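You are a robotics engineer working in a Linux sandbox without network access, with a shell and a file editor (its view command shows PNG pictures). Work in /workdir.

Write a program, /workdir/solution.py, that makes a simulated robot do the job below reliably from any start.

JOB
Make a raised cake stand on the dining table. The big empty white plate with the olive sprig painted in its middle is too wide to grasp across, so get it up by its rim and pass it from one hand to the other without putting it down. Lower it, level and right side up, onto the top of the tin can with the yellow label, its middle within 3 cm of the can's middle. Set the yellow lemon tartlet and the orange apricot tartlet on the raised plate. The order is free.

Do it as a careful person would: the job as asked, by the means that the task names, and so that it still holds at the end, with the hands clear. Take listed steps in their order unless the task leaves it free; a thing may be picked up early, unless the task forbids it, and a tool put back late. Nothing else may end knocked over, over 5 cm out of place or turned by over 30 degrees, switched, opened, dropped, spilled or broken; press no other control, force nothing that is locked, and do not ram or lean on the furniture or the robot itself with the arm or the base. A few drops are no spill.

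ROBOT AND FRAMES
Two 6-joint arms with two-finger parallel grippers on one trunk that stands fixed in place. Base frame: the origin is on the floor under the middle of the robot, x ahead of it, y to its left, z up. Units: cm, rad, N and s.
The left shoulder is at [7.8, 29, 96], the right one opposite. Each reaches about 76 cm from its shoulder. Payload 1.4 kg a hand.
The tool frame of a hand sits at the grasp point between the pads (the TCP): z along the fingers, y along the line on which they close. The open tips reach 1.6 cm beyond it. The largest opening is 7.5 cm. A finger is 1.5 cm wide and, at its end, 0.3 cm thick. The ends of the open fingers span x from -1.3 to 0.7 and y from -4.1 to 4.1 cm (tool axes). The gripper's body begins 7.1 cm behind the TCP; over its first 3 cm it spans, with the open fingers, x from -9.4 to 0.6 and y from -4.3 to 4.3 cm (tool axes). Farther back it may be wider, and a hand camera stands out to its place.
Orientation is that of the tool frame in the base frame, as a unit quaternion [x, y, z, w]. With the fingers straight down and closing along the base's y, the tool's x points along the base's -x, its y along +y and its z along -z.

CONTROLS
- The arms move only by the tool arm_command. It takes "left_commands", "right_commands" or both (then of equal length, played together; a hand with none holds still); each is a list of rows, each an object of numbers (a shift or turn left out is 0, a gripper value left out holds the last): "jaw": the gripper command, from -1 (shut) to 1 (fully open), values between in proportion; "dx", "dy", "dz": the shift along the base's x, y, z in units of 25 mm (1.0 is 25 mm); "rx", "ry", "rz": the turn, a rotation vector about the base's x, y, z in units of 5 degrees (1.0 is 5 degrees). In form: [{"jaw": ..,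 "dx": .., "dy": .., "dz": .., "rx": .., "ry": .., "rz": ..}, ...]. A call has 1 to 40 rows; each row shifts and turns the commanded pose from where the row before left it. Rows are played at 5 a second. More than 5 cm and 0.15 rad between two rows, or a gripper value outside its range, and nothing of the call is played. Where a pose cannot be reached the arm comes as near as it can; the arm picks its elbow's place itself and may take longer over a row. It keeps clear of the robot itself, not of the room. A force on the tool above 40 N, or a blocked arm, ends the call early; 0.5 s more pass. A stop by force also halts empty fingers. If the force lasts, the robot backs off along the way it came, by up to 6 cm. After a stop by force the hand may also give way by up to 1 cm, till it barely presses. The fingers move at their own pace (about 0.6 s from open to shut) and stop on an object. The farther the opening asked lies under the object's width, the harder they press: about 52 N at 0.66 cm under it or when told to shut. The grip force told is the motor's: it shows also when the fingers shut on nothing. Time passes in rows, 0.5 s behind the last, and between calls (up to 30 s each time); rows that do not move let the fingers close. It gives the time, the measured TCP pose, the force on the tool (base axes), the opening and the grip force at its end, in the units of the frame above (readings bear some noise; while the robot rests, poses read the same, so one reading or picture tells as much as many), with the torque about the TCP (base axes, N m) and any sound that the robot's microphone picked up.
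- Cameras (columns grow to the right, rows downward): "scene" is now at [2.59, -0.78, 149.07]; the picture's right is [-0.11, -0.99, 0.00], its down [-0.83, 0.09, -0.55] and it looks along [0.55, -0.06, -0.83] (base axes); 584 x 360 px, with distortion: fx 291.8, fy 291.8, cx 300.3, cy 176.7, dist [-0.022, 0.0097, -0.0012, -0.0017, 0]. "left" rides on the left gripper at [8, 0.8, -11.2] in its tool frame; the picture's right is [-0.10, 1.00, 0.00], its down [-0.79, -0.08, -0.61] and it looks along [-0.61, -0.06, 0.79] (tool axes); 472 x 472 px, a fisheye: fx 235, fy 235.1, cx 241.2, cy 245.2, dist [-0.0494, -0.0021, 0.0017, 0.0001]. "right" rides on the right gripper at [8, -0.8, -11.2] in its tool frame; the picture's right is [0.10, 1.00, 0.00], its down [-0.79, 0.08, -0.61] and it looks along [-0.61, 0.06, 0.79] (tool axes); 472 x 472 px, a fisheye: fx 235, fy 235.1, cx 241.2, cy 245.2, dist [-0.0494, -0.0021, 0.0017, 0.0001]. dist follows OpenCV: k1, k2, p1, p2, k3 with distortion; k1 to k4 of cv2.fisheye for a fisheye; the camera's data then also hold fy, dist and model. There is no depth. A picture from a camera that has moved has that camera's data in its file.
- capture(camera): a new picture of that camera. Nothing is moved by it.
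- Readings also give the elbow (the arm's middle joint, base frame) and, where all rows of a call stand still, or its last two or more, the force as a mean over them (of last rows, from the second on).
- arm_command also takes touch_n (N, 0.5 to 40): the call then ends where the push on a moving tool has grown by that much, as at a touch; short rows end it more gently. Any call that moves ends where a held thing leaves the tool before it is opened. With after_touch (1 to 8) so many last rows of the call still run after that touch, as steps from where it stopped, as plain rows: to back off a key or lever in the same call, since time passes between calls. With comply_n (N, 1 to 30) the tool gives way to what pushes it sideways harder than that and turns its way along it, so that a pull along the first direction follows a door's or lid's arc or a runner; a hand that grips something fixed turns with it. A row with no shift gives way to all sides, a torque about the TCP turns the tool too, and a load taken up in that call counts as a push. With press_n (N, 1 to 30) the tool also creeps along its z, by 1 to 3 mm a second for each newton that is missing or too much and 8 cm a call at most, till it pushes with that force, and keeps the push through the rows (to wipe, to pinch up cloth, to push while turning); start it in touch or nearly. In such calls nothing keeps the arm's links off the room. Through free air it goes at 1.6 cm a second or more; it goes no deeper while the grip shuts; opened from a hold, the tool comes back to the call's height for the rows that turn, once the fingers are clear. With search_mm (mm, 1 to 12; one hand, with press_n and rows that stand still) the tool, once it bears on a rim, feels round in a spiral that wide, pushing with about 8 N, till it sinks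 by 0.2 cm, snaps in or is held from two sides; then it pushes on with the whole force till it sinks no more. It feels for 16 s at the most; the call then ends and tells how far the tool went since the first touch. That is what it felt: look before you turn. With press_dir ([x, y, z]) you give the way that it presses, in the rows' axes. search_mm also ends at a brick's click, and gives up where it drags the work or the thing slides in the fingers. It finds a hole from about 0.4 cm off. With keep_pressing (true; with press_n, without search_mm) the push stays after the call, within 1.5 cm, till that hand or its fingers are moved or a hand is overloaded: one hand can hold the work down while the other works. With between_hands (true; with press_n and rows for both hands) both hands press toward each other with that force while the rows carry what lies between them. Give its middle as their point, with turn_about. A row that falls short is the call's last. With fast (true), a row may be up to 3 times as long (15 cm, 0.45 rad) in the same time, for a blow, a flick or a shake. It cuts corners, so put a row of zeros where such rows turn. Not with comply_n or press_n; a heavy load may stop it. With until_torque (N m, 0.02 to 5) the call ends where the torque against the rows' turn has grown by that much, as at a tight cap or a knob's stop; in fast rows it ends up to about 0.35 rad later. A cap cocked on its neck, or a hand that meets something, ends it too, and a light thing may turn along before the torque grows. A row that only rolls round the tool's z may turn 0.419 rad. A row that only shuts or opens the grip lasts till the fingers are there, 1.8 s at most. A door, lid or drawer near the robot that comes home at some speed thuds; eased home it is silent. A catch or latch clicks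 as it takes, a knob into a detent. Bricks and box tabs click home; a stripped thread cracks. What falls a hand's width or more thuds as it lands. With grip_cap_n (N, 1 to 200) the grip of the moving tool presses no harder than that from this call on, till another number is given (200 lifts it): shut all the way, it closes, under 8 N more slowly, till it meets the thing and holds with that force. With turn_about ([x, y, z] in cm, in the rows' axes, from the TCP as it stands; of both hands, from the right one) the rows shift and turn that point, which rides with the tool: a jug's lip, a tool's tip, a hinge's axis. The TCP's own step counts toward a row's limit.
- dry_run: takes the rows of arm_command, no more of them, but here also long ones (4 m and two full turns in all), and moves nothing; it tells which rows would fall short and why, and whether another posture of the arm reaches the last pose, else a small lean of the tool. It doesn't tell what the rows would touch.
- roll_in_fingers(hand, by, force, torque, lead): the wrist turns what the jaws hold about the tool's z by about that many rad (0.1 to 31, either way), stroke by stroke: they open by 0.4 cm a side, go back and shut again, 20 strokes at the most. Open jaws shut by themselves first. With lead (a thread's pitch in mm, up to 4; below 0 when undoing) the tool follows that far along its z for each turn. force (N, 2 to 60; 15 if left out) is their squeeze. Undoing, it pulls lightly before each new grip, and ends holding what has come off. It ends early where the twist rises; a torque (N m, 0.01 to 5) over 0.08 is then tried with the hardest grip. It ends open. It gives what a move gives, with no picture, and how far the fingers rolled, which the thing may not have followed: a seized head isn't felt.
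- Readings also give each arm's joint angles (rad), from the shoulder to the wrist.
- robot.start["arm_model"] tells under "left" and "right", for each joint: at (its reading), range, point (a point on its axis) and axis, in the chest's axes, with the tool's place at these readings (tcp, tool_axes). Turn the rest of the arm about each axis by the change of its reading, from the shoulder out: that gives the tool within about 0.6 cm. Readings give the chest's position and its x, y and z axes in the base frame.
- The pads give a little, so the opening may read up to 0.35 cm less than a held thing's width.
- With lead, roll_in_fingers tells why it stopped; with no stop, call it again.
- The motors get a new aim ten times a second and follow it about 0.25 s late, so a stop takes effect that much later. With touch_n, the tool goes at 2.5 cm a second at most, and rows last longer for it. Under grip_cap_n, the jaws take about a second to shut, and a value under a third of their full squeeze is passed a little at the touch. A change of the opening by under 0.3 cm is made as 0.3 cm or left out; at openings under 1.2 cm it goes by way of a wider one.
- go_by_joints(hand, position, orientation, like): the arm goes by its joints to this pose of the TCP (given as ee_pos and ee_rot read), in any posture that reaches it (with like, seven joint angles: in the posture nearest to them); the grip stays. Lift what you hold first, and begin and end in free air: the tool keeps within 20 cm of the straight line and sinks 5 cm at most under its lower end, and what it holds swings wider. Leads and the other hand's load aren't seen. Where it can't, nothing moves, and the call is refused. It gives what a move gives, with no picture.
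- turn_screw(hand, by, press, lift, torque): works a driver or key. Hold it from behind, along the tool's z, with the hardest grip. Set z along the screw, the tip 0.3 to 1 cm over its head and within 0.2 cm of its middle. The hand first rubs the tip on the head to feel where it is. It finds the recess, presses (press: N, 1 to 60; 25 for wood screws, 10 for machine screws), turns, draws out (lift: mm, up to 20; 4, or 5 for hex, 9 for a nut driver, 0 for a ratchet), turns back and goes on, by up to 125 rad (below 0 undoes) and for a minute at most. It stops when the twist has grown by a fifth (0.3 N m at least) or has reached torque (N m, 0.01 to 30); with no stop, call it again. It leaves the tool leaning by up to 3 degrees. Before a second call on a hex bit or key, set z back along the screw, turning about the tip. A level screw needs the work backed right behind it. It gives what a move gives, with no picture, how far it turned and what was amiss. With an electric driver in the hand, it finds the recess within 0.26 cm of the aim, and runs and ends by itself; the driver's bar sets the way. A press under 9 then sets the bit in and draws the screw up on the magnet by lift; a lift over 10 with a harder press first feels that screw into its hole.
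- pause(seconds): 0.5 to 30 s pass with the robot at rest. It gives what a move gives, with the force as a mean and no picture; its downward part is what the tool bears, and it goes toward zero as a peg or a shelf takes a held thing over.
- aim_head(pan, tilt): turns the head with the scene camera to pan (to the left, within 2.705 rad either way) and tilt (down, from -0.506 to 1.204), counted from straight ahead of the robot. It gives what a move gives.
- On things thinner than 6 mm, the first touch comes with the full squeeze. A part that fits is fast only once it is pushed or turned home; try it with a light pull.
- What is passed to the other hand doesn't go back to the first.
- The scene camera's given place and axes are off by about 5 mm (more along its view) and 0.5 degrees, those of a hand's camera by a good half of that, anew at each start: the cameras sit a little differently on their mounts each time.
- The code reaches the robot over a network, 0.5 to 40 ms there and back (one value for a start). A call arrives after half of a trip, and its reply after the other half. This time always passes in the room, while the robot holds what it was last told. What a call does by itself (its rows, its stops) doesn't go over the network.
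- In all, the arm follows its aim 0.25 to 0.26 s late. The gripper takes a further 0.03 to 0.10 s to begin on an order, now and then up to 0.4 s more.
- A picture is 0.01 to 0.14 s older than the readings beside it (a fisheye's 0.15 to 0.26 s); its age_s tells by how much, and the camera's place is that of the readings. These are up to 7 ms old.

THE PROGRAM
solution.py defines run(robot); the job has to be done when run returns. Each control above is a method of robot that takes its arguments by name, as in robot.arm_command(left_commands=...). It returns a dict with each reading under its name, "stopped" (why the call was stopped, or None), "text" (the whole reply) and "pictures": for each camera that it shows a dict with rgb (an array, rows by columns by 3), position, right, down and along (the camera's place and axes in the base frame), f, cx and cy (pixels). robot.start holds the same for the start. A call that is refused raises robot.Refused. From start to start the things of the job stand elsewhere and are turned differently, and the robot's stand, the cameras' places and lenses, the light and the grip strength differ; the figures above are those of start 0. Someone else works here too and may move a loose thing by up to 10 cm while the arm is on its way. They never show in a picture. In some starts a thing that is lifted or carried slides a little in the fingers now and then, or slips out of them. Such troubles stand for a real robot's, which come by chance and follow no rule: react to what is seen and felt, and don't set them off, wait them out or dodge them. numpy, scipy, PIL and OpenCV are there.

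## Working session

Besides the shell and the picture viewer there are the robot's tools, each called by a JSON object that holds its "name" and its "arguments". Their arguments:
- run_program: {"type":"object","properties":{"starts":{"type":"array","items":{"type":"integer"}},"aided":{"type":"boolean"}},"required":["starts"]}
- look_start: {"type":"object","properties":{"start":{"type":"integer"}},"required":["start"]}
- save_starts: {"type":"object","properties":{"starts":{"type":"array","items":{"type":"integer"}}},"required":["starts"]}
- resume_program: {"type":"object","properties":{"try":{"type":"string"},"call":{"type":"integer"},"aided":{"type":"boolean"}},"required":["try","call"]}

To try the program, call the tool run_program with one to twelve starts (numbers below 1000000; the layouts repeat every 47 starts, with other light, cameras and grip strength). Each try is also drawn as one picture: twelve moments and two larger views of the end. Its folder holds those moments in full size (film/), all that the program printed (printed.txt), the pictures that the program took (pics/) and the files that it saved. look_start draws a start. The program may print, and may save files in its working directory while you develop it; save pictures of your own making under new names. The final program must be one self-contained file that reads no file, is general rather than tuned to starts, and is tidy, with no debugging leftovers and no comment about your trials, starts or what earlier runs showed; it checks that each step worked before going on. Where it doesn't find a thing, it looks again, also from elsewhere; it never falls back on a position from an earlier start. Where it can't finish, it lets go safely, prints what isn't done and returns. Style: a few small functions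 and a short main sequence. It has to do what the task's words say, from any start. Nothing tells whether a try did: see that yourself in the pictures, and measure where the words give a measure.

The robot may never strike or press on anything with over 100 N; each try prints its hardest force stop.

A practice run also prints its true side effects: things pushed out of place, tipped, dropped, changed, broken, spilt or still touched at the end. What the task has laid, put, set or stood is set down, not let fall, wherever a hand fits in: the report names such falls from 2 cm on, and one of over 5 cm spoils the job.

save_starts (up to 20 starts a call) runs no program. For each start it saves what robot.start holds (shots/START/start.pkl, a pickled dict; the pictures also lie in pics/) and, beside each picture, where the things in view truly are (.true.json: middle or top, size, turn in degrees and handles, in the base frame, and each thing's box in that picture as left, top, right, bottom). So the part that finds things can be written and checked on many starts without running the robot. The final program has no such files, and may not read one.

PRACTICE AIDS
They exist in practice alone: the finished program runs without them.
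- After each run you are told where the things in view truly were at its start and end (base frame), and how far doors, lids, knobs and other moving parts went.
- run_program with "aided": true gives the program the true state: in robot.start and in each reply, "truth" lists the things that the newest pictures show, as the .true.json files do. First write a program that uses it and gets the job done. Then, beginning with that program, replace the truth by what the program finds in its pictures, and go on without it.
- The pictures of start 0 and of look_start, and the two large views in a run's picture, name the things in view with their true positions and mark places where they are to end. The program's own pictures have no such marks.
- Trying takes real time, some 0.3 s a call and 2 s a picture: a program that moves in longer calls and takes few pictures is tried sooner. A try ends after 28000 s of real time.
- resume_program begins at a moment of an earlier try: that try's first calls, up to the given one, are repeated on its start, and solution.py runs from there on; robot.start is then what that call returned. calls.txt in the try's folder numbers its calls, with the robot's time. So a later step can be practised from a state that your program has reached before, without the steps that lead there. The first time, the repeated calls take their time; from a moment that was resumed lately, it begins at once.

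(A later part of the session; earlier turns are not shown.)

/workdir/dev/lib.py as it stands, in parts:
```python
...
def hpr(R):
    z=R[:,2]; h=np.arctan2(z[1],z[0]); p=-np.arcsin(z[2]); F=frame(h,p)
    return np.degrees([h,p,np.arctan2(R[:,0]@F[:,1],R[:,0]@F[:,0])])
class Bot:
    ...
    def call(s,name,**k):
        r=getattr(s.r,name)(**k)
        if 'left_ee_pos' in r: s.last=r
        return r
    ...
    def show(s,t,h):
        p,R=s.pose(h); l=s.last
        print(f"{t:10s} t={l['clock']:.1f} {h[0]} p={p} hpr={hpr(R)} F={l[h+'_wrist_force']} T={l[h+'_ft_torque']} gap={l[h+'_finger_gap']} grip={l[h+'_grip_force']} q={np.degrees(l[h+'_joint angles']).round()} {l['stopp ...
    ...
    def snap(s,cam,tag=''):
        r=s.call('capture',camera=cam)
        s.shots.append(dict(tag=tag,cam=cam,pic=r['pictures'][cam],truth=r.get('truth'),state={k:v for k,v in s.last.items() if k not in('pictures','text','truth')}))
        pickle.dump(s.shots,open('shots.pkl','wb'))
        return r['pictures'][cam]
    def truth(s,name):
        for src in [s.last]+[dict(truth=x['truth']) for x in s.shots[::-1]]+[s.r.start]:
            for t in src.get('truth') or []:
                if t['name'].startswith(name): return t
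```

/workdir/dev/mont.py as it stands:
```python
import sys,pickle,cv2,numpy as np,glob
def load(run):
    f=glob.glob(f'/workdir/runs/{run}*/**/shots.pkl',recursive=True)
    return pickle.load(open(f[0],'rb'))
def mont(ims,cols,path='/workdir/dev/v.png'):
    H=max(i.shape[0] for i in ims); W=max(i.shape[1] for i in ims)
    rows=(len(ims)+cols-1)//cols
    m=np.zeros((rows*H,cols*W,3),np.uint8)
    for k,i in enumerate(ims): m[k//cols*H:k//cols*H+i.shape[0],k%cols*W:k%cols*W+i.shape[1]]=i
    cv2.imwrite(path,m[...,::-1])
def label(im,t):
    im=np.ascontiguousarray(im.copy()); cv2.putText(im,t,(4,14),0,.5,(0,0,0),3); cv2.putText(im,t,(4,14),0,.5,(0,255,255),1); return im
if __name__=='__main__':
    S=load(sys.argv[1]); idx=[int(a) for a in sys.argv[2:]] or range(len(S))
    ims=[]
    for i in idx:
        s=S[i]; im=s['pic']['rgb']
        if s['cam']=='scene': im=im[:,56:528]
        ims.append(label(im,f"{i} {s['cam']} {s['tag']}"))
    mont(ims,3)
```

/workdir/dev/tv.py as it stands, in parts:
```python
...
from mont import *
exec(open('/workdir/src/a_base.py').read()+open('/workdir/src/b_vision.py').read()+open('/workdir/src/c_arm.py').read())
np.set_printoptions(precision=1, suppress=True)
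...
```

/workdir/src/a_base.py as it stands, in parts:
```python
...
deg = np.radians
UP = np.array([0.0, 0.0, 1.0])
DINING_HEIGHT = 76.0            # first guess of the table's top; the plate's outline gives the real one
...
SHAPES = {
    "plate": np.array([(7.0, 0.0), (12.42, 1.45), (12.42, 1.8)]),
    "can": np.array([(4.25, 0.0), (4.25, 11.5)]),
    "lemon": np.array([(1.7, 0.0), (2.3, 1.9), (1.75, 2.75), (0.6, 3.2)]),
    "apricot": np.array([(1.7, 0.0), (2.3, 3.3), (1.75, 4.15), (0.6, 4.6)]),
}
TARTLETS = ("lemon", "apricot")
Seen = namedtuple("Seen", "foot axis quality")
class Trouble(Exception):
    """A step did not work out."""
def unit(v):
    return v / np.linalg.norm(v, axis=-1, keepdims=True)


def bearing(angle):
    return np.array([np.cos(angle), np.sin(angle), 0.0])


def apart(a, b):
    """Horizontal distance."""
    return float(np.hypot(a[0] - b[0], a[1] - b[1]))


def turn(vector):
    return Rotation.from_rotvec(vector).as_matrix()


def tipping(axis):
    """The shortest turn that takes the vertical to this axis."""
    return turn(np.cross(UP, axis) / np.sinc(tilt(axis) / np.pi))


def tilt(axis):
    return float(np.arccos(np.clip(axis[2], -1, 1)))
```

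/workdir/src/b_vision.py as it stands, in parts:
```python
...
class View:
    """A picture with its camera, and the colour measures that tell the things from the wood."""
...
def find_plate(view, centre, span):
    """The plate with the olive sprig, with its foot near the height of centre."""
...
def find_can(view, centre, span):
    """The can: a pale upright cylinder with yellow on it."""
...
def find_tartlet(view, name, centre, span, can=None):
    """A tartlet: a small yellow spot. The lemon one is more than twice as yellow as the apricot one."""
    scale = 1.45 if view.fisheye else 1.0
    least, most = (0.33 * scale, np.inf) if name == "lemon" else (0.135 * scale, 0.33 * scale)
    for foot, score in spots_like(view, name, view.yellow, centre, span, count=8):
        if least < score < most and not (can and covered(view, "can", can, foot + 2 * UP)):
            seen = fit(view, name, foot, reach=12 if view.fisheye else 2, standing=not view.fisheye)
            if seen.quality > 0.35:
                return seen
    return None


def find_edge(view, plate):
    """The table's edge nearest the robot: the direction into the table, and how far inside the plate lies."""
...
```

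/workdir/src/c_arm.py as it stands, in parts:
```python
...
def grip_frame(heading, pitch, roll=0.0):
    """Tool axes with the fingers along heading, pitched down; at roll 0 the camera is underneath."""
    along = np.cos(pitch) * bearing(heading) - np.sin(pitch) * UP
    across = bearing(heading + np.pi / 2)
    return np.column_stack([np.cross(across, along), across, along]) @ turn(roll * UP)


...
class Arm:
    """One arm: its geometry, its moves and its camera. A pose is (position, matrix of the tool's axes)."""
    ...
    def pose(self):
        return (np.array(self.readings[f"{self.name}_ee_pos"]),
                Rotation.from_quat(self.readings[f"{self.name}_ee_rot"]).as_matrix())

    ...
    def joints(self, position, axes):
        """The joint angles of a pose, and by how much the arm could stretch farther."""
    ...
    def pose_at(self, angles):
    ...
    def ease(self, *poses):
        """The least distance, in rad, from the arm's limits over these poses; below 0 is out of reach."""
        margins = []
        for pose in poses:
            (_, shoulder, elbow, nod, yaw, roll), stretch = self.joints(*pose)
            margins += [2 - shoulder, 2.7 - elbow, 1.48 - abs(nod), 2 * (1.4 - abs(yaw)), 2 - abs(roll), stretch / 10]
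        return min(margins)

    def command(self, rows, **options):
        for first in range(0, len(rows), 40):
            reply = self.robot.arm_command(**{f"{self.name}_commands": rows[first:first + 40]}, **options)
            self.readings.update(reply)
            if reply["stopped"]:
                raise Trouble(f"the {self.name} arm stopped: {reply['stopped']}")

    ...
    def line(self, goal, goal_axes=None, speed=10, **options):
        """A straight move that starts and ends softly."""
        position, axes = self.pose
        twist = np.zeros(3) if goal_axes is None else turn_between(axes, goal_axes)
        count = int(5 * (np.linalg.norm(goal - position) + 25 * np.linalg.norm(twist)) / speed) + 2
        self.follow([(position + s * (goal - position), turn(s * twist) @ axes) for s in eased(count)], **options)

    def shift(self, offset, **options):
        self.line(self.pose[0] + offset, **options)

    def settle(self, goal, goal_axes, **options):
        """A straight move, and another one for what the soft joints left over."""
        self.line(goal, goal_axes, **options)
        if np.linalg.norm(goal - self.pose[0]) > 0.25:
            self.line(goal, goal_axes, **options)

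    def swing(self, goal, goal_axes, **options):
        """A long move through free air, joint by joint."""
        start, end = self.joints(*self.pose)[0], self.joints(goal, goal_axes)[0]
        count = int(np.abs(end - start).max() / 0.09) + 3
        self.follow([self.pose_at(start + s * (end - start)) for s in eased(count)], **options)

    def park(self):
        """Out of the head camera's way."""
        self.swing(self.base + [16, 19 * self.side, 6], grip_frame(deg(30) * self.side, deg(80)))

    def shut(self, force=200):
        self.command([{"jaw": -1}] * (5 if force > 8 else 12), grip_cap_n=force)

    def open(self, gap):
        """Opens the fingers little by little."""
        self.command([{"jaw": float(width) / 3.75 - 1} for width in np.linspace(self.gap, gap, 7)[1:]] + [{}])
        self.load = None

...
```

```bash
cd /workdir && python3 - <<'EOF'
p='src/b_vision.py'; s=open(p).read()
s=s.replace('''            seen = fit(view, name, foot, reach=12 if view.fisheye else 2, standing=not view.fisheye)
            if seen.quality > 0.35:
                return seen
''','''            seen = fit(view, name, foot, reach=12) if view.fisheye else Seen(foot, UP, 1.0)
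            if seen.quality > 0.35:
                return seen
''')
open(p,'w').write(s)
EOF
cat > src/d_task.py <<'EOF'


# ---------------------------------------------------------------- planning

LEVEL_PITCH = deg(13)           # fingers that hold the rim at this pitch hold the plate level
RIM_GRIP = (9.7, 1.0)           # where they hold it: distance from its middle, height over its foot
GRIP_HEIGHT = {"lemon": 2.3, "apricot": 3.0}
CARRY_HEIGHT = 15.5             # of the plate over the table; it clears the can
STATION = np.array([52.0, 0.0, 0.0])    # both hands reach the plate here


def rim_pose(arm, plate, heading, distance=RIM_GRIP[0], height=RIM_GRIP[1], pitch=LEVEL_PITCH, roll=deg(90)):
    """The hand at the plate's rim, one finger over the other."""
    lean = tipping(plate.axis)
    return (plate.foot + lean @ (height * UP - distance * bearing(heading)),
            lean @ grip_frame(heading, pitch, -arm.side * roll))


def backed(pose, distance):
    return pose[0] - distance * pose[1][:, 2], pose[1]


def level_at(foot):
    return Seen(foot, UP, 1.0)


def direction(start, goal):
    return np.arctan2(goal[1] - start[1], goal[0] - start[0])


def easiest_heading(arm, foot, cost=lambda heading: 0):
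    """The heading at which the arm holds a level plate there, and can let go of it, most easily."""
    def merit(heading):
        grip = rim_pose(arm, level_at(foot), heading)
        return arm.ease(grip, backed(grip, 7)) - cost(heading)
    return max(direction(arm.base, foot) - arm.side * deg(np.arange(-10, 60, 2.5)), key=merit)


def clearance(pose, gap, things):
    """The least room between the hand, taken as a set of balls, and things given as (name, foot)."""
    balls = [(-4.4, 0, -12.5, 3.3), (-4.4, 0, -17, 4), (8.9, 0, -12.4, 2), (4, 0, -12, 1.2)]
    for side in (1, -1):
        balls += [(x, side * (gap / 2 + y), z, r) for x, y, z, r in (
            (-0.3, 0.3, 0.8, 0.9), (-0.5, 0.7, -2, 1.3), (-3.5, 0.7, -2.5, 1.3), (-1, 1.2, -5.5, 1.9),
            (-4.4, 1.2, -5.5, 1.9), (-7.6, 1.2, -6.5, 1.9))] + [(-2, 2 * side, -8.5, 2.8), (-7, 2 * side, -8.5, 2.8)]
    balls = np.array(balls)
    middles, room = pose[0] + balls[:, :3] @ pose[1].T, np.inf
    for name, foot in things:
        beside = np.linalg.norm((middles - foot)[:, :2], axis=1) - SHAPES[name][:, 0].max()
        above = middles[:, 2] - foot[2] - SHAPES[name][-1, 1]
        room = min(room, (np.hypot(np.maximum(beside, 0), np.maximum(above, 0)) - balls[:, 3]).min())
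    return room


def over(pose, height):
    """A pose on the slanted way down to a grip."""
    return pose[0] + height * (UP - 0.3 * unit(pose[1][:, 2] * [1, 1, 0])), pose[1]


def tartlet_grip(arm, name, foot, things):
    """The heading and pitch at which the hand reaches a tartlet and keeps clear of the things near it."""
    straight = direction(arm.base, foot)

    def merit(angles):
        grip = foot + GRIP_HEIGHT[name] * UP, grip_frame(*angles)
        room = min(clearance(over(grip, height), 7.5, things) for height in (0, 5))
        return (min(room, 3) + 10 * min(arm.ease(grip, over(grip, 10)), 0.15)
                - 0.3 * abs(angles[0] - straight) - 2 * abs(angles[1] - deg(48)))
    lowest = 38 if name == "lemon" else 32
    return max(((straight + deg(aside), deg(pitch)) for aside in range(-60, 61, 6) for pitch in range(lowest, 51, 2)),
               key=merit)


# ---------------------------------------------------------------- the job

class Job:
    def __init__(self, robot):
        self.robot, readings = robot, dict(robot.start)
        self.left, self.right = Arm(robot, "left", readings), Arm(robot, "right", readings)
        self.table, self.pan = DINING_HEIGHT, None
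        self.plate_in_hand = None

    def look(self, pan=0.0):
        if pan != self.pan:
            self.robot.aim_head(pan=pan, tilt=0.95)
            self.pan = pan
        return View(self.robot.capture(camera="scene")["pictures"]["scene"])

    def search(self, finder, what):
        """Looks ahead and, if that shows nothing, to both sides."""
        for pan in (0.0, -0.4, 0.4):
            view = self.look(pan)
            seen = finder(view)
            if seen:
                return seen, view
        raise Trouble(f"the {what} is not to be seen")

    def on_table(self, x, y):
        return np.array([x, y, self.table])

    def held_plate(self, arm):
        """The plate as the head camera sees it in this hand."""
        position, axes = arm.pose
        foot, axis = position + axes @ self.plate_in_hand.foot, axes @ self.plate_in_hand.axis
        plate = fit(self.look(), "plate", foot, axis, reach=12)
        if arm.gap < 0.1 or plate.quality < 0.35 or np.linalg.norm(plate.foot - foot) > 5:
            raise Trouble(f"the plate is not in the {arm.name} hand")
        self.note_grip(arm, plate)
        return plate

    def note_grip(self, arm, plate):
        position, axes = arm.pose
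        arm.load = "plate"
        self.plate_in_hand = Seen((plate.foot - position) @ axes, plate.axis @ axes, plate.quality)

    def carry(self, arm, foot, heading=None):
        """Brings the held plate level to this place."""
        heading = easiest_heading(arm, foot) if heading is None else heading
        plate = self.held_plate(arm)
        for _ in range(3):
            position, axes = arm.pose
            righted = tipping(plate.axis).T
            spin = turn((heading - direction(np.zeros(3), axes[:, 2])) * UP) @ righted
            arm.line(foot + spin @ (position - plate.foot), spin @ axes, speed=9)
            plate = self.held_plate(arm)
            if tilt(plate.axis) < deg(1.5) and np.linalg.norm(plate.foot - foot) < 0.8:
                break
        return plate

    def close_look_at_plate(self, arm, near):
        """The plate as this hand's camera sees it."""
        view = arm.look()
        plate = fit(view, "plate", near.foot, near.axis, reach=24)
        if plate.quality < 0.35:
            plate = find_plate(view, near.foot, 14)
        if not plate:
            raise Trouble(f"the {arm.name} hand does not see the plate")
        return plate

    def lift_plate(self):
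        arm, scoop = self.right, dict(pitch=deg(23), roll=deg(87))
        seen, view = self.search(lambda view: find_plate(view, self.on_table(55, -10), 50), "plate")
        self.table = seen.foot[2]
        inward, inside = find_edge(view, seen.foot)
        on_top = lambda heading: inside - 11.2 * np.cos(heading - inward) > 1

        def merit(heading):
            poses = [rim_pose(arm, seen, heading, distance, 2.3, **scoop) for distance in (15.5, 10)]
            poses += [rim_pose(arm, seen, heading, height=height) for height in (5, 12)]
            return min(arm.ease(*poses), 0.25) + 0.12 * on_top(heading) + 0.01 * arm.ease(*poses)
        heading = max(direction(arm.base, seen.foot) + deg(np.arange(-20, 70, 2.5)), key=merit)

        arm.swing(*rim_pose(arm, seen, heading, 19, 12, **scoop), gap=3.0)
        plate = self.close_look_at_plate(arm, seen)
        if apart(plate.foot, seen.foot) > 4:
            raise Trouble("the plate has been moved")
        for distance, height in ((16.5, 5), (15, 3)):
            arm.settle(*rim_pose(arm, plate, heading, distance, height, **scoop))
            plate = self.close_look_at_plate(arm, plate)
        press = {}
        if on_top(heading):
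            arm.settle(*rim_pose(arm, plate, heading, 12.1, 2.8, **scoop), speed=4)
            press = dict(press_n=2, press_dir=[0, 0, -1])
            arm.command([{}] * 4, **press)
        goal = rim_pose(arm, plate, heading, 9.7, 2.5, **scoop)[0]
        if press:
            goal[2] = arm.pose[0][2]
        arm.line(goal, speed=2.5, **press)
        plate = self.close_look_at_plate(arm, plate)
        arm.shut()
        if arm.gap < 0.1:
            raise Trouble("the right hand missed the rim")
        position, axes = rim_pose(arm, plate, heading)
        arm.line(arm.pose[0] + 4 * UP, axes, speed=4)
        self.note_grip(arm, level_at(arm.pose[0] + RIM_GRIP[0] * bearing(heading) - RIM_GRIP[1] * UP))
        self.rest = seen.foot
        self.carry(arm, self.rest + CARRY_HEIGHT * UP)

    def spot_tartlet(self, name, from_hand):
        """Where a tartlet stands on the table, and the things around it."""
        view, middle = self.look(), self.on_table(58, 8)
        can = find_can(view, middle, 40)
        found = {each: find_tartlet(view, each, middle, 36, can) for each in TARTLETS}
        seen = None if from_hand else found[name]
        for x, y, heading in ((50, 24, -35), (42, 8, 0), (45, 30, 10)):
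            if not seen:
                self.left.swing(self.on_table(x, y) + 23 * UP, grip_frame(deg(heading), deg(50)), gap=7.5)
                seen = find_tartlet(self.left.look(), name, self.on_table(x, y) + 10 * bearing(deg(heading)), 24)
        if not seen:
            raise Trouble(f"the {name} tartlet is not to be seen")
        things = {**found, name: None, "can": can}
        return seen.foot, [(each, thing.foot) for each, thing in things.items() if thing]

    def pick_tartlet(self, name, from_hand):
        arm = self.left
        foot, things = self.spot_tartlet(name, from_hand)
        angles = tartlet_grip(arm, name, foot, things)
        grip = lambda: (foot + GRIP_HEIGHT[name] * UP, grip_frame(*angles))
        arm.swing(*over(grip(), 18), gap=7.5)
        for height in (11, 5):
            arm.settle(*over(grip(), height))
            seen = find_tartlet(arm.look(), name, foot, 6)
            if not seen or apart(seen.foot, foot) > 4.5:
                arm.line(*over(grip(), 18))
                raise Trouble(f"the {name} tartlet is not where it was")
            foot = seen.foot
        arm.settle(*grip(), speed=5)
        height = arm.pose[0][2] - foot[2]
        arm.shut(force=3.5)
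        arm.line(*over(grip(), 16), speed=8)
        if not 3 < arm.gap < 5.2:
            raise Trouble(f"the {name} tartlet is not in the hand")
        arm.load = name
        return height, angles[1]

    def place_tartlet(self, name, height, pitch):
        arm, station = self.left, STATION + (self.table + CARRY_HEIGHT) * UP
        heading = direction(arm.base, station)
        axes = grip_frame(heading, pitch)
        arm.line(station + 10 * UP - 22 * bearing(heading - 0.4), axes, speed=14)
        plate = self.carry(self.right, station)
        aside = 3.8 * bearing(heading + deg(110 if name == "lemon" else -110))
        down = lambda: (plate.foot + aside + (0.5 + height) * UP, axes)
        for lift in (7, 2.5):
            arm.settle(*over(down(), lift))
            plate = self.close_look_at_plate(arm, plate)
        arm.settle(*down(), speed=3)
        arm.open(6)
        arm.line(*over(down(), 9), speed=6)
        arm.park()

    def hand_over(self):
        giver, taker = self.right, self.left
        plate = self.carry(giver, STATION + (self.table + CARRY_HEIGHT) * UP)
        heading = easiest_heading(taker, plate.foot)
        position, axes = backed(rim_pose(taker, plate, heading), 12)
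        taker.swing(position + 5 * UP, axes, gap=5)
        for distance in (7.5, 5.5, 0):
            plate = self.close_look_at_plate(taker, plate)
            taker.settle(*backed(rim_pose(taker, plate, heading), distance), speed=5)
        plate = self.close_look_at_plate(taker, plate)
        taker.settle(*rim_pose(taker, plate, heading), speed=3)
        taker.shut()
        if taker.gap < 0.1:
            raise Trouble("the left hand missed the rim")
        self.note_grip(taker, self.held_plate(giver))
        giver.open(5)
        giver.line(*backed(giver.pose, 8), speed=6)
        giver.park()

    def set_on_can(self):
        arm = self.left
        self.carry(arm, self.on_table(52, 28) + CARRY_HEIGHT * UP)
        can, _ = self.search(lambda view: find_can(view, self.on_table(62, -2), 36), "can")
        top = can.foot + SHAPES["can"][-1, 1] * UP
        heading = easiest_heading(arm, top)
        self.carry(arm, top + 4 * UP, heading)
        self.close_look_at_plate(arm, self.held_plate(arm))
        plate = self.carry(arm, top + 1.5 * UP, heading)
        arm.shift(top - plate.foot - 0.7 * UP, speed=2)
        self.held_plate(arm)
        arm.open(5)
        arm.line(*backed(arm.pose, 8), speed=5)
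        arm.shift(8 * UP)
        arm.park()
        self.look()


def run(robot):
    job = Job(robot)
    job.left.park()
    job.right.park()
    job.lift_plate()
    for name in TARTLETS:
        job.carry(job.right, job.rest + CARRY_HEIGHT * UP)
        job.place_tartlet(name, *job.pick_tartlet(name, False))
    job.hand_over()
    job.set_on_can()
EOF
cat > dev/hook.py <<'EOF'


# ======== dev hook
import sys as _sys, pickle as _pickle, traceback as _tb
np.set_printoptions(precision=1, suppress=True, linewidth=200)
_LOG=open('log.txt','w'); _SHOTS=[]; _T={}
def _log(*a): print(*a,file=_LOG,flush=True)
def _who():
    f=_sys._getframe(2); out=[]
    while f:
        if type(f.f_locals.get('self')).__name__=='Job' and f.f_code.co_name not in('look','<lambda>'): out.append(f'{f.f_code.co_name}:{f.f_lineno}')
        f=f.f_back
    return '<'.join(out[:2])
def _hpr(R):
    z=R[:,2]; h=np.arctan2(z[1],z[0]); p=-np.arcsin(z[2]); F=grip_frame(h,p)
    return np.degrees([h,p,np.arctan2(R[:,0]@F[:,1],R[:,0]@F[:,0])]).round().astype(int)
class _Spy:
    def __init__(s,r): s._r=r; s.start=r.start; s.Refused=r.Refused; s.n=0; s.last=r.start
    def __getattr__(s,name):
        def f(**k):
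            r=getattr(s._r,name)(**k); s.n+=1
            tr=''
            for t in r.get('truth') or []:
                if 'centre' in t and t['name'][:3] in('din','lem','apr','can'):
                    new=(tuple(t['centre']),t.get('tilt')); key=t['name'][:3]
                    if _T.get(key)!=new and name=='capture': tr+=f" [{key} {np.array(t['centre'])-[0,0,dict(din=.9,lem=1.6,apr=2.3,can=5.75)[key]]} {t.get('tilt')}]"; _T[key]=new
            if name=='capture':
                _SHOTS.append(dict(tag=f'#{s.n} '+_who(),cam=k['camera'],pic=r['pictures'][k['camera']],truth=r.get('truth'),state={a:b for a,b in s.last.items() if a not in('pictures','text','truth')}))
                _log(f"#{s.n} {_who()} PIC{len(_SHOTS)-1} {k['camera']}{tr}")
            elif name=='arm_command':
                s.last=r; h='left' if 'left_commands' in k else 'right'
                _log(f"#{s.n} {_who()} t{r['clock']:.0f} {h[0]} {np.array(r[h+'_ee_pos'])} {_hpr(Rotation.from_quat(r[h+'_ee_rot']).as_matrix())} F{np.array(r[h+'_wrist_force']).round().astype(int)} g{r[h+'_finger_gap']} {r[h+'_grip_force']:.0f}N {r['stopped'] or ''}"+(' SOUND '+r['text'][r['text'].find('sound'):][:80] if 'sound' in r['text'] else ''))
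            return r
        return f
_fit=fit
def fit(view,name,*a,**k):
    s=_fit(view,name,*a,**k); _log(f'      fit {name} {s.foot} ax{np.degrees(s.axis[:2])} q{s.quality:.2f}')
    if _SHOTS: _SHOTS[-1].setdefault('fits',[]).append((name,tuple(s),a,k))
    return s
_Trouble=Trouble.__init__
def _ti(s,*a): _log('!!!! TROUBLE',*a); Exception.__init__(s,*a)
Trouble.__init__=_ti
_run=run
def run(robot):
    try: _run(_Spy(robot))
    except Trouble as e: print('uncaught',e)
    finally: _pickle.dump(_SHOTS,open('shots.pkl','wb'))
EOF
cat > build.sh <<'EOF'
#!/bin/sh
cd /workdir; cat src/a_base.py src/b_vision.py src/c_arm.py src/d_task.py > solution.py
[ "$1" = final ] || cat dev/hook.py >> solution.py
python3 -c "import ast;ast.parse(open('/workdir/solution.py').read())"
EOF
chmod +x build.sh; ./build.sh
```

```text
(no output)
```

{"name": "run_program", "arguments": {"starts": [0], "aided": true}}

```text
start 0: the program ran to its end; ended at 72 s after 48 calls; force stops 0; side effects: dinner plate is still touched; picture: runs/011_start0/film.png
truly, at the start (base frame, cm): dinner plate middle [52.2, -34.7, 77.4], turned -82.0 degrees; can of fruit middle [62.4, -13.1, 82.2], turned 16.0 degrees; lemon tartlet middle [47.2, 20.0, 78.1], turned -136.0 degrees; apricot tartlet middle [70.9, 23.1, 78.8], turned -56.0 degrees
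truly, at the end (base frame, cm): dinner plate middle [52.4, -1.0, 88.6], turned -51.0 degrees; can of fruit middle [62.4, -13.1, 82.2], turned 16.0 degrees; lemon tartlet middle [53.6, 3.0, 89.8], turned -156.0 degrees; apricot tartlet middle [70.9, 23.1, 78.8], turned -56.0 degrees; flower jug middle [90.1, 24.6, 86.6], turned 130.0 degrees; flower bunch middle [91.9, 22.6, 101.9], turned -180.0 degrees
uncaught the left arm stopped: stopped in row 7 (left hand): the held thing left the tool; the commanded pose is now the measured one
```

```bash
cd /workdir && cat runs/011_start0/log.txt
```

```text
#1  t4 l [ 22.1  49.  101.8] [31 80  1] F[2 0 0] g7.49 0N 
#2  t6 r [ 22.1 -49.  101.9] [-30  80  -1] F[ 2 -3  2] g7.49 0N 
#4 search:462<lift_plate:512 PIC0 scene [din [ 52.2 -34.7  76.5] 0] [can [ 62.4 -13.1  76.5] 0] [lem [47.2 20.  76.5] 0] [apr [70.9 23.1 76.5] 0]
      fit plate [ 51.5 -34.7  76.8] ax[ 0.7 -0.3] q1.00
#5 lift_plate:523 t12 r [ 35. -44.  89.] [29 24 87] F[0 0 1] g3.02 0N 
#6 close_look_at_plate:502<lift_plate:524 PIC1 right
      fit plate [ 52.1 -35.5  76.8] ax[-1.3  2.9] q0.96
#7 lift_plate:528 t14 r [ 37.5 -43.5  82.3] [28 22 84] F[-1 -1  2] g3.02 0N 
#8 lift_plate:528 t15 r [ 37.6 -43.1  81.7] [28 23 83] F[-1 -1  1] g3.02 0N 
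#9 close_look_at_plate:502<lift_plate:529 PIC2 right
      fit plate [ 51.8 -34.9  76.7] ax[-1.1  3. ] q0.99
#10 lift_plate:528 t16 r [ 38.6 -42.   79.8] [28 24 84] F[-2  0  3] g3.02 0N 
#11 close_look_at_plate:502<lift_plate:529 PIC3 right
      fit plate [ 51.7 -34.8  76.8] ax[-1.   2.8] q0.91
#12 lift_plate:532 t18 r [ 41.  -40.4  79.6] [28 24 84] F[-2  0  2] g3.02 0N 
#13 lift_plate:534 t20 r [ 41.  -40.3  78.9] [28 23 84] F[-2  0  5] g3.02 0N 
#14 lift_plate:538 t22 r [ 43.1 -39.9  78.9] [27 23 84] F[-5 -1  4] g3.02 0N 
#15 close_look_at_plate:502<lift_plate:539 PIC4 right
      fit plate [ 52.  -34.5  76.7] ax[-1.1  2.9] q0.83
#16 lift_plate:540 t23 r [ 43.6 -39.9  79.7] [28 20 82] F[-2 -2  2] g0.36 52N 
#17 lift_plate:544 t26 r [ 43.  -39.3  80.7] [27 19 89] F[ 2 -1 -6] g0.32 52N 
#18 held_plate:475<carry:489 PIC5 scene [din [ 52.7 -34.1  77.7] 10]
      fit plate [ 52.  -34.1  78. ] ax[10.6 -2.6] q0.93
#19 carry:494<lift_plate:547 t30 r [ 41.6 -39.1  91.9] [19 14 87] F[ 3 -2 -8] g0.32 53N 
#20 held_plate:475<carry:495 PIC6 scene [din [ 52.1 -35.5  89.7] 5]
      fit plate [ 51.4 -35.5  89.9] ax[ 5.2 -3.1] q0.93
#21 carry:494<lift_plate:547 t31 r [ 41.9 -38.8  93.5] [20 10 83] F[ 2 -2 -9] g0.32 52N 
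#22 held_plate:475<carry:495 PIC7 scene [din [ 52.2 -35.   92.1] 1]
      fit plate [ 51.6 -35.1  92.2] ax[ 0.5 -0.9] q0.93
#23 held_plate:475<carry:489 PIC8 scene
      fit plate [ 51.6 -35.1  92.2] ax[ 0.5 -0.9] q0.93
#24 carry:494 t33 r [ 41.7 -38.5  93.8] [22 10 82] F[ 0  0 -8] g0.32 52N 
#25 held_plate:475<carry:495 PIC9 scene [din [ 51.9 -34.5  92.4] 1]
      fit plate [ 51.4 -34.6  92.6] ax[-0.5 -0.1] q0.93
#26 spot_tartlet:551<pick_tartlet:566 PIC10 scene
      fit can [ 61.8 -13.2  76.8] ax[0. 0.] q0.75
#27 pick_tartlet:569 t37 l [41.5 21.3 97.2] [-14  48   0] F[2 1 2] g7.49 0N 
#28 pick_tartlet:571 t39 l [43.8 20.8 90.7] [-14  47   0] F[0 1 1] g7.49 0N 
#29 pick_tartlet:571 t40 l [43.4 20.8 90. ] [-14  48   0] F[-2  1  2] g7.49 0N 
#30 pick_tartlet:572 PIC11 left
      fit lemon [48.6 19.1 76.7] ax[0. 0.] q0.78
#31 pick_tartlet:571 t42 l [46.7 19.7 83.8] [-14  49   0] F[-3  2  1] g7.49 0N 
#32 pick_tartlet:571 t43 l [47.3 19.4 84. ] [-14  48   0] F[-3  2  1] g7.49 0N 
#33 pick_tartlet:572 PIC12 left
      fit lemon [47.8 19.4 77. ] ax[0. 0.] q0.68
#34 pick_tartlet:577 t45 l [48.2 19.2 79.6] [-14  47   0] F[0 1 2] g7.49 0N 
#35 pick_tartlet:577 t46 l [48.  19.4 79.4] [-14  48   0] F[-1 -1  2] g7.49 0N 
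#36 pick_tartlet:579 t51 l [47.9 19.4 79.3] [-14  48   0] F[0 0 0] g4.28 4N 
#37 pick_tartlet:580 t54 l [42.8 20.6 94. ] [-14  50   0] F[ 0  0 -3] g4.28 4N 
#38 place_tartlet:590 t57 l [ 39.7  18.3 102.5] [-32  48   0] F[ 0  0 -3] g4.28 4N 
#39 held_plate:475<carry:489 PIC13 scene [lem [39.2 19.2 99.5] 1]
      fit plate [ 51.4 -34.6  92.6] ax[-0.4  0. ] q0.93
#40 carry:494<place_tartlet:591 t63 r [47.4 -9.7 93.3] [63 10 82] F[-2 -1 -4] g0.32 52N 
#41 held_plate:475<carry:495 PIC14 scene [din [52.4 -0.3 91.7] 1] [lem [39.2 19.3 99.5] 1]
      fit plate [52.  -0.5 91.8] ax[-0.4  0.9] q0.95
#42 place_tartlet:595 t66 l [ 51.3   4.3 102.6] [-34  47   0] F[-4  2 -2] g4.28 4N 
#43 place_tartlet:595 t67 l [ 51.2   4.3 102.1] [-33  48   0] F[-3  2 -2] g4.28 4N 
#44 close_look_at_plate:502<place_tartlet:596 PIC15 left [lem [50.8  5.3 99. ] 0]
      fit plate [53.1 -1.4 93.1] ax[-2.   4.1] q0.82
#45 place_tartlet:595 t69 l [52.9  2.8 98. ] [-33  49   0] F[-5  4 -1] g4.28 5N 
#46 place_tartlet:595 t70 l [53.5  2.6 98.5] [-33  48   0] F[-5  4 -2] g4.28 4N 
#47 close_look_at_plate:502<place_tartlet:596 PIC16 left [lem [53.1  3.6 95.4] 0]
      fit plate [53.  -1.3 92.9] ax[-2.2  4.3] q0.75
#48 place_tartlet:597 t72 l [54.   2.3 96.5] [-33  47   0] F[ 5 -2  3] g3.2 0N stopped in row 7 (left hand): the held thing left the tool; the commanded pose is now the measured one
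!!!! TROUBLE the left arm stopped: stopped in row 7 (left hand): the held thing left the tool; the commanded pose is now the measured one
```

```bash
cd /workdir && ls runs/011_start0 runs/011_start0/film; tail -5 runs/011_start0/calls.txt; python3 dev/mont.py 011 4 14 15 16
```

```text
runs/011_start0:
calls.txt
film
film.png
log.txt
pics
printed.txt
shots.pkl
solution.py

runs/011_start0/film:
00_0s.png
01_7s.png
02_20s.png
03_26s.png
04_30s.png
05_31s.png
06_33s.png
07_45s.png
08_57s.png
09_57s.png
10_63s.png
11_72s.png
44 67.3 s capture
45 69.0 s arm_command
46 70.1 s arm_command
47 70.2 s capture
48 72.3 s arm_command
```

View /workdir/runs/011_start0/film.png

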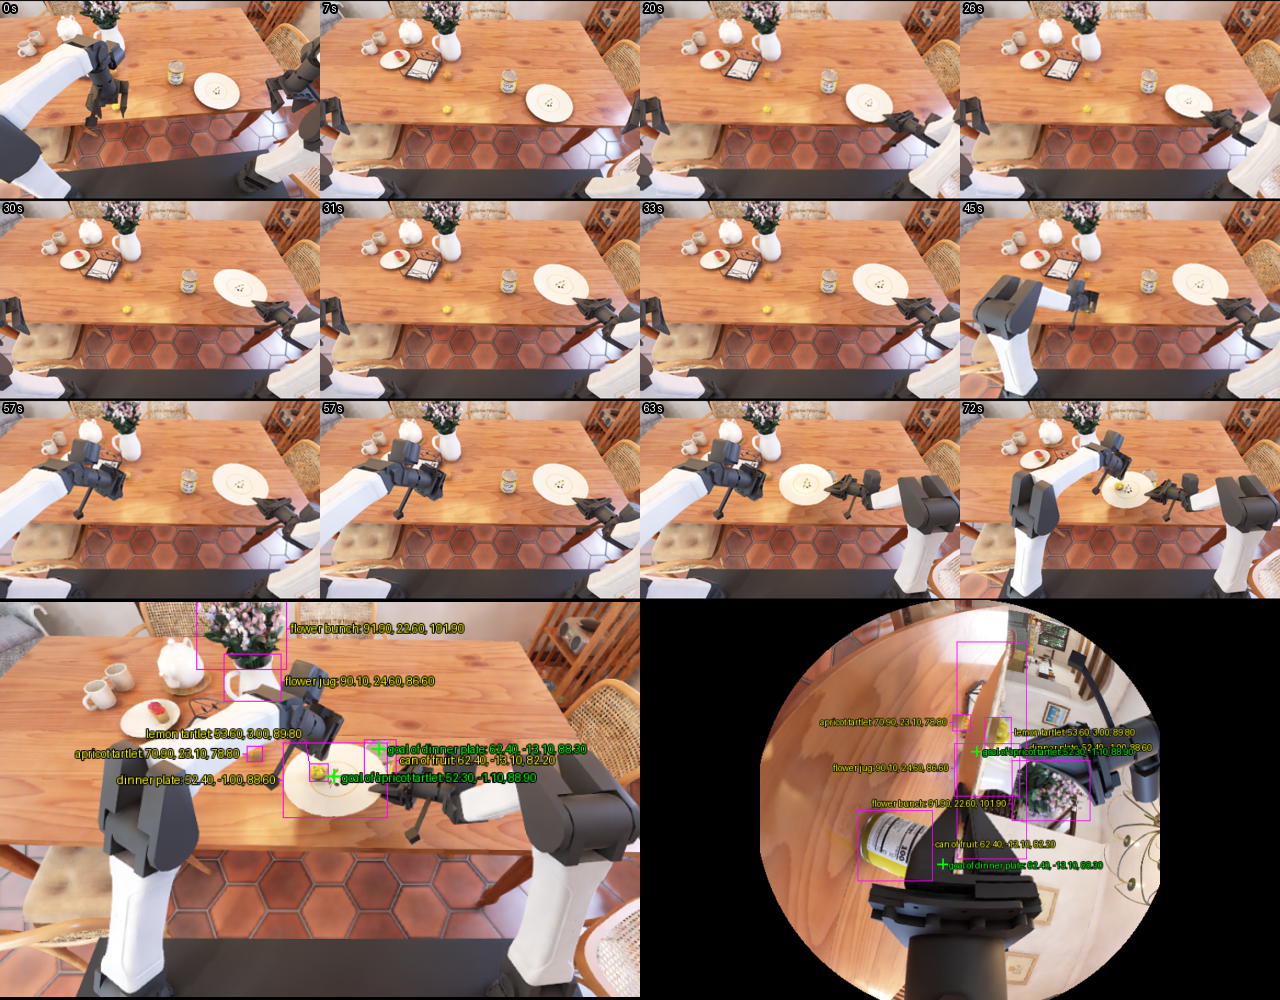

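View /workdir/dev/v.png

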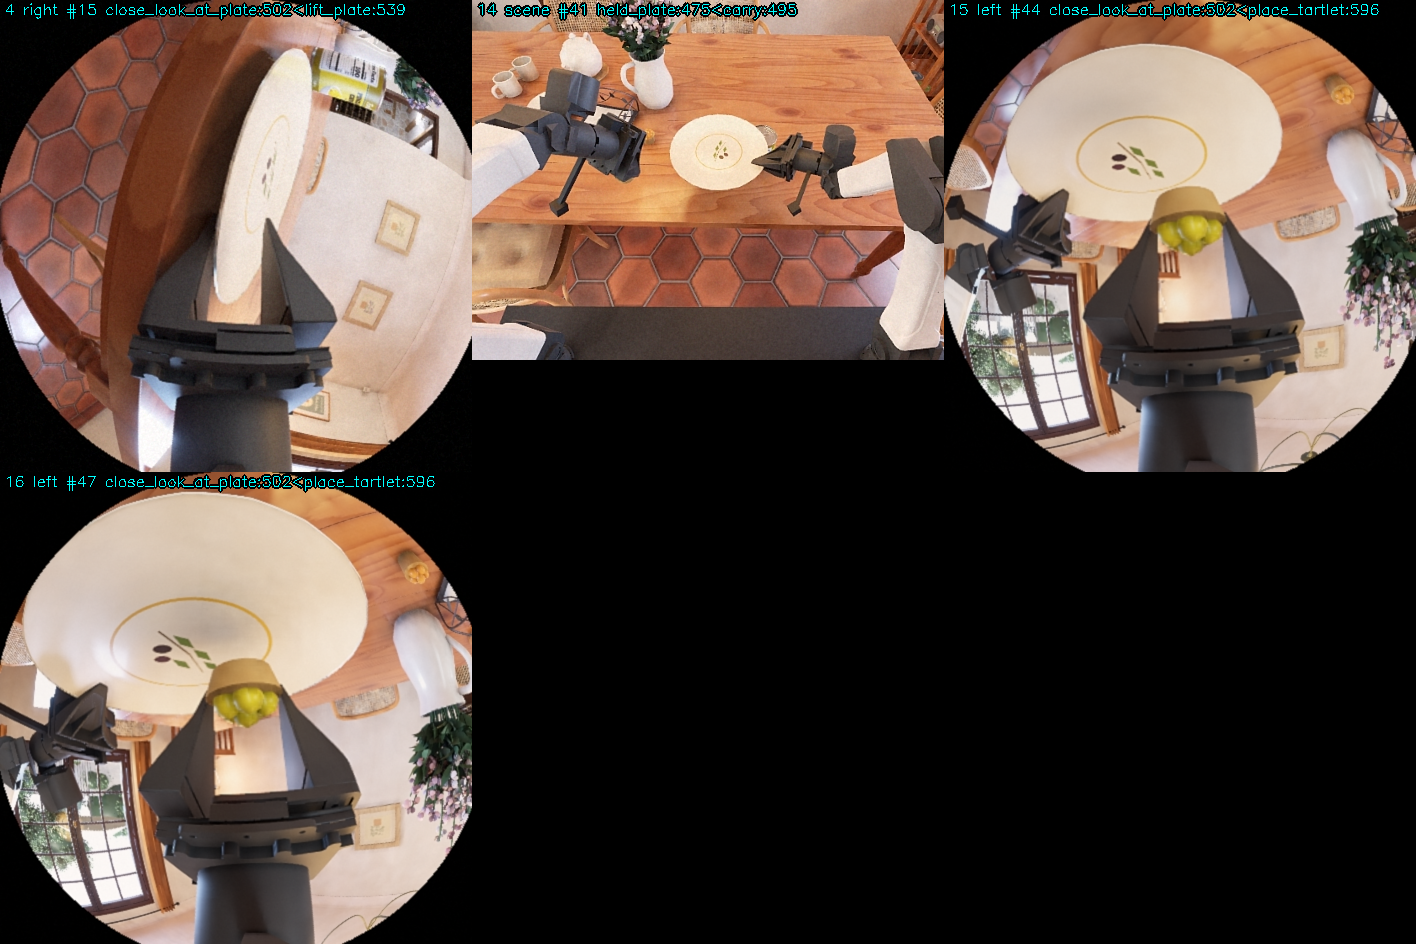

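```bash
cd /workdir && cat > dev/e7.py <<'EOF'
def run(robot):
    b=Bot(robot)
    r=b.call('pause',seconds=0.5); b.show('start','left'); b.show('start','right')
    for i in range(6):
        r=b.shift('left',[0,0,-.6],step=.3); b.snap('scene'); 
        print(b.pose('left')[0],b.last['left_finger_gap'],b.pose('right')[0],hpr(b.pose('right')[1]),b.last['right_wrist_force'],b.truth('dinner')['centre'],b.truth('dinner')['tilt'],b.truth('lemon')['centre'],r['stopped'])
        if r['stopped']: print(r['text'][:400]); break
EOF
cat dev/lib.py dev/lib2.py dev/e7.py > solution.py
```

```text
(no output)
```

{"name": "resume_program", "arguments": {"try": "011_start0", "call": 46, "aided": true}}

```text
start 0: the program ran to its end; ended at 75 s after 7 calls; force stops 0; side effects: dinner plate is still touched; picture: runs/012_start0/film.png
truly, at the start (base frame, cm): dinner plate middle [52.2, -34.7, 77.4], turned -82.0 degrees; can of fruit middle [62.4, -13.1, 82.2], turned 16.0 degrees; lemon tartlet middle [47.2, 20.0, 78.1], turned -136.0 degrees; apricot tartlet middle [70.9, 23.1, 78.8], turned -56.0 degrees
truly, at the end (base frame, cm): dinner plate middle [52.4, -1.0, 88.5], turned -51.0 degrees; can of fruit middle [62.4, -13.1, 82.2], turned 16.0 degrees; lemon tartlet middle [53.1, 3.3, 89.8], turned -156.0 degrees; apricot tartlet middle [70.9, 23.1, 78.8], turned -56.0 degrees; flower jug middle [90.1, 24.6, 86.6], turned 130.0 degrees; flower bunch middle [91.9, 22.6, 101.9], turned -180.0 degrees
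start      t=71.2 l p=[53.44  2.57 98.47] hpr=[-32.91  47.83  -0.04] F=[-5.8, 3.4, -1.7] T=[-0.03, -0.02, -0.09] gap=4.28 grip=4.4 q=[30. 34.  0. 67. 37. 88. -3.] 
start      t=71.2 r p=[47.42 -9.73 93.39] hpr=[63.  10.2 81.6] F=[-3.1, 0.1, -2.7] T=[-0.51, 0.17, -0.09] gap=0.32 grip=51.6 q=[  6.  30.   0. 125. -46.  34.  66.] 
[53.6   2.42 98.26] 4.28 [47.42 -9.73 93.39] [63.  10.2 81.6] [-3.0, -0.6, -4.0] [52.4, -0.3, 92.6] 1 [53.2, 3.5, 96.8] None
[53.55  2.5  97.43] 4.28 [47.42 -9.73 93.39] [63.  10.2 81.6] [-4.3, -1.1, -3.0] [52.4, -0.3, 92.6] 1 [53.1, 3.6, 96.0] None
[53.76  2.48 96.63] 2.3 [ 47.1  -10.2   90.37] [61.31 15.7  86.38] [0.2, -0.3, -2.5] [52.4, -1.0, 88.5] 7 [53.1, 3.3, 89.8] stopped in row 2 (left hand): the held thing left the tool; the commanded pose is now the measured one
clock: 75.1
left_ee_pos: [53.76, 2.48, 96.63]
left_ee_rot: [0.263, 0.894, -0.103, 0.349]
left_wrist_force: [-0.3, -0.3, -0.2]
left_ft_torque: [0.02, -0.01, 0.03]
left_finger_gap: 2.3
left_grip_force: 0.0
left_joint angles: [0.513, 0.597, 0.0, 1.236, 0.564, 1.531, -0.044]
left_elbow: [20.69, 21.7, 117.8]
right_ee_pos: [47.1, -10.2, 90.37]
right_ee_rot: [0.173, 0.778, 0.58, 0.168]
right_wrist_force:
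```

```bash
cd /workdir && cat > dev/e7.py <<'EOF'
def run(robot):
    b=Bot(robot)
    r=b.call('pause',seconds=0.5); p=b.pose('left')[0]
    line(b,'left',p+[-5,5,5]); line(b,'left',p); line(b,'left',p+[0,0,-1])
    for i in range(12):
        r=b.shift('left',[0,0,-.25],step=.3); b.snap('left'); 
        print(b.pose('left')[0],b.last['left_finger_gap'],b.last['left_grip_force'],b.pose('right')[0],b.truth('dinner')['centre'],b.truth('dinner')['tilt'],b.truth('lemon')['centre'],b.truth('lemon')['tilt'],r['stopped'])
        if r['stopped']: print(r['text'][-400:]); break
EOF
cat dev/lib.py dev/lib2.py dev/e7.py > solution.py
```

```text
(no output)
```

{"name": "resume_program", "arguments": {"try": "011_start0", "call": 46, "aided": true}}

```text
start 0: the program ran to its end; ended at 85 s after 28 calls; force stops 0; side effects: lemon tartlet is still touched; dinner plate is still touched; picture: runs/013_start0/film.png
truly, at the start (base frame, cm): dinner plate middle [52.2, -34.7, 77.4], turned -82.0 degrees; can of fruit middle [62.4, -13.1, 82.2], turned 16.0 degrees; lemon tartlet middle [47.2, 20.0, 78.1], turned -136.0 degrees; apricot tartlet middle [70.9, 23.1, 78.8], turned -56.0 degrees
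truly, at the end (base frame, cm): dinner plate middle [52.5, -0.4, 92.1], turned -49.0 degrees; can of fruit middle [62.4, -13.1, 82.2], turned 16.0 degrees; lemon tartlet middle [53.5, 3.3, 93.6], turned -154.0 degrees; apricot tartlet middle [70.9, 23.1, 78.8], turned -56.0 degrees; flower jug middle [90.1, 24.6, 86.6], turned 130.0 degrees; flower bunch middle [91.9, 22.6, 101.9], turned -180.0 degrees
[53.71  2.31 97.68] 4.28 4.6 [47.42 -9.73 93.39] [52.4, -0.3, 92.6] 1 [53.4, 3.4, 96.2] 0 None
[53.75  2.26 97.47] 4.28 4.5 [47.42 -9.73 93.39] [52.4, -0.3, 92.6] 1 [53.4, 3.3, 96.0] 0 None
[53.71  2.29 97.04] 4.28 4.2 [47.42 -9.73 93.39] [52.4, -0.3, 92.6] 1 [53.3, 3.4, 95.6] 0 None
[53.73  2.28 96.9 ] 4.28 4.4 [47.42 -9.73 93.39] [52.4, -0.3, 92.6] 1 [53.3, 3.4, 95.4] 0 None
[53.75  2.28 96.71] 4.28 4.0 [47.42 -9.73 93.39] [52.4, -0.3, 92.6] 1 [53.4, 3.3, 95.3] 0 None
[53.66  2.32 96.25] 4.28 4.4 [47.42 -9.73 93.39] [52.4, -0.3, 92.6] 1 [53.3, 3.4, 94.8] 0 None
[53.76  2.27 96.08] 4.28 4.7 [47.42 -9.73 93.39] [52.4, -0.3, 92.6] 1 [53.4, 3.3, 94.6] 0 None
[53.7   2.33 95.63] 4.28 4.1 [47.42 -9.73 93.39] [52.4, -0.3, 92.6] 1 [53.3, 3.4, 94.2] 1 None
[53.8   2.24 95.48] 4.28 4.6 [47.4  -9.75 93.29] [52.4, -0.4, 92.4] 1 [53.4, 3.3, 94.0] 1 None
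[53.82  2.19 95.27] 4.28 4.2 [47.42 -9.73 93.16] [52.5, -0.4, 92.2] 1 [53.5, 3.3, 93.8] 1 None
[53.88  2.16 95.12] 4.28 4.5 [47.46 -9.76 93.08] [52.5, -0.4, 92.1] 1 [53.5, 3.3, 93.6] 1 None
[53.89  2.15 95.12] 4.28 4.1 [47.46 -9.77 93.08] [52.5, -0.4, 92.1] 1 [53.5, 3.3, 93.6] 1 None
```

```bash
cd /workdir
cat > dev/t6.py <<'EOF'
from tv import *
np.set_printoptions(precision=2)
A=Arm(None,'right',{'chest position':[0,0,96]})
p0,R0=np.array([47.42,-9.73,93.39]),grip_frame(*deg([63,10.2,81.6])); p1,R1=np.array([47.1,-10.2,90.37]),grip_frame(*deg([61.31,15.7,86.38]))
q0,q1=A.joints(p0,R0)[0],A.joints(p1,R1)[0]
off=(np.array([52.4,-.3,92.6])-p0)@R0
def h(q): p,R=A.pose_at(q); return (p+R@off)[2]
tau=np.array([-(h(q0+1e-4*e)-h(q0))/1e-4 for e in np.eye(6)])/100*4.4
M=np.eye(6)
print('dq',np.degrees(q1-q0),'tau',tau,'k',tau/(q1-q0))
EOF
cd dev; python3 t6.py
```

```text
dq [-0.06  1.27  0.84  5.96 -3.26 -1.4 ] tau [-0.    2.07  1.49  0.79 -0.35 -0.18] k [  0.    93.64 102.26   7.64   6.07   7.43]
```

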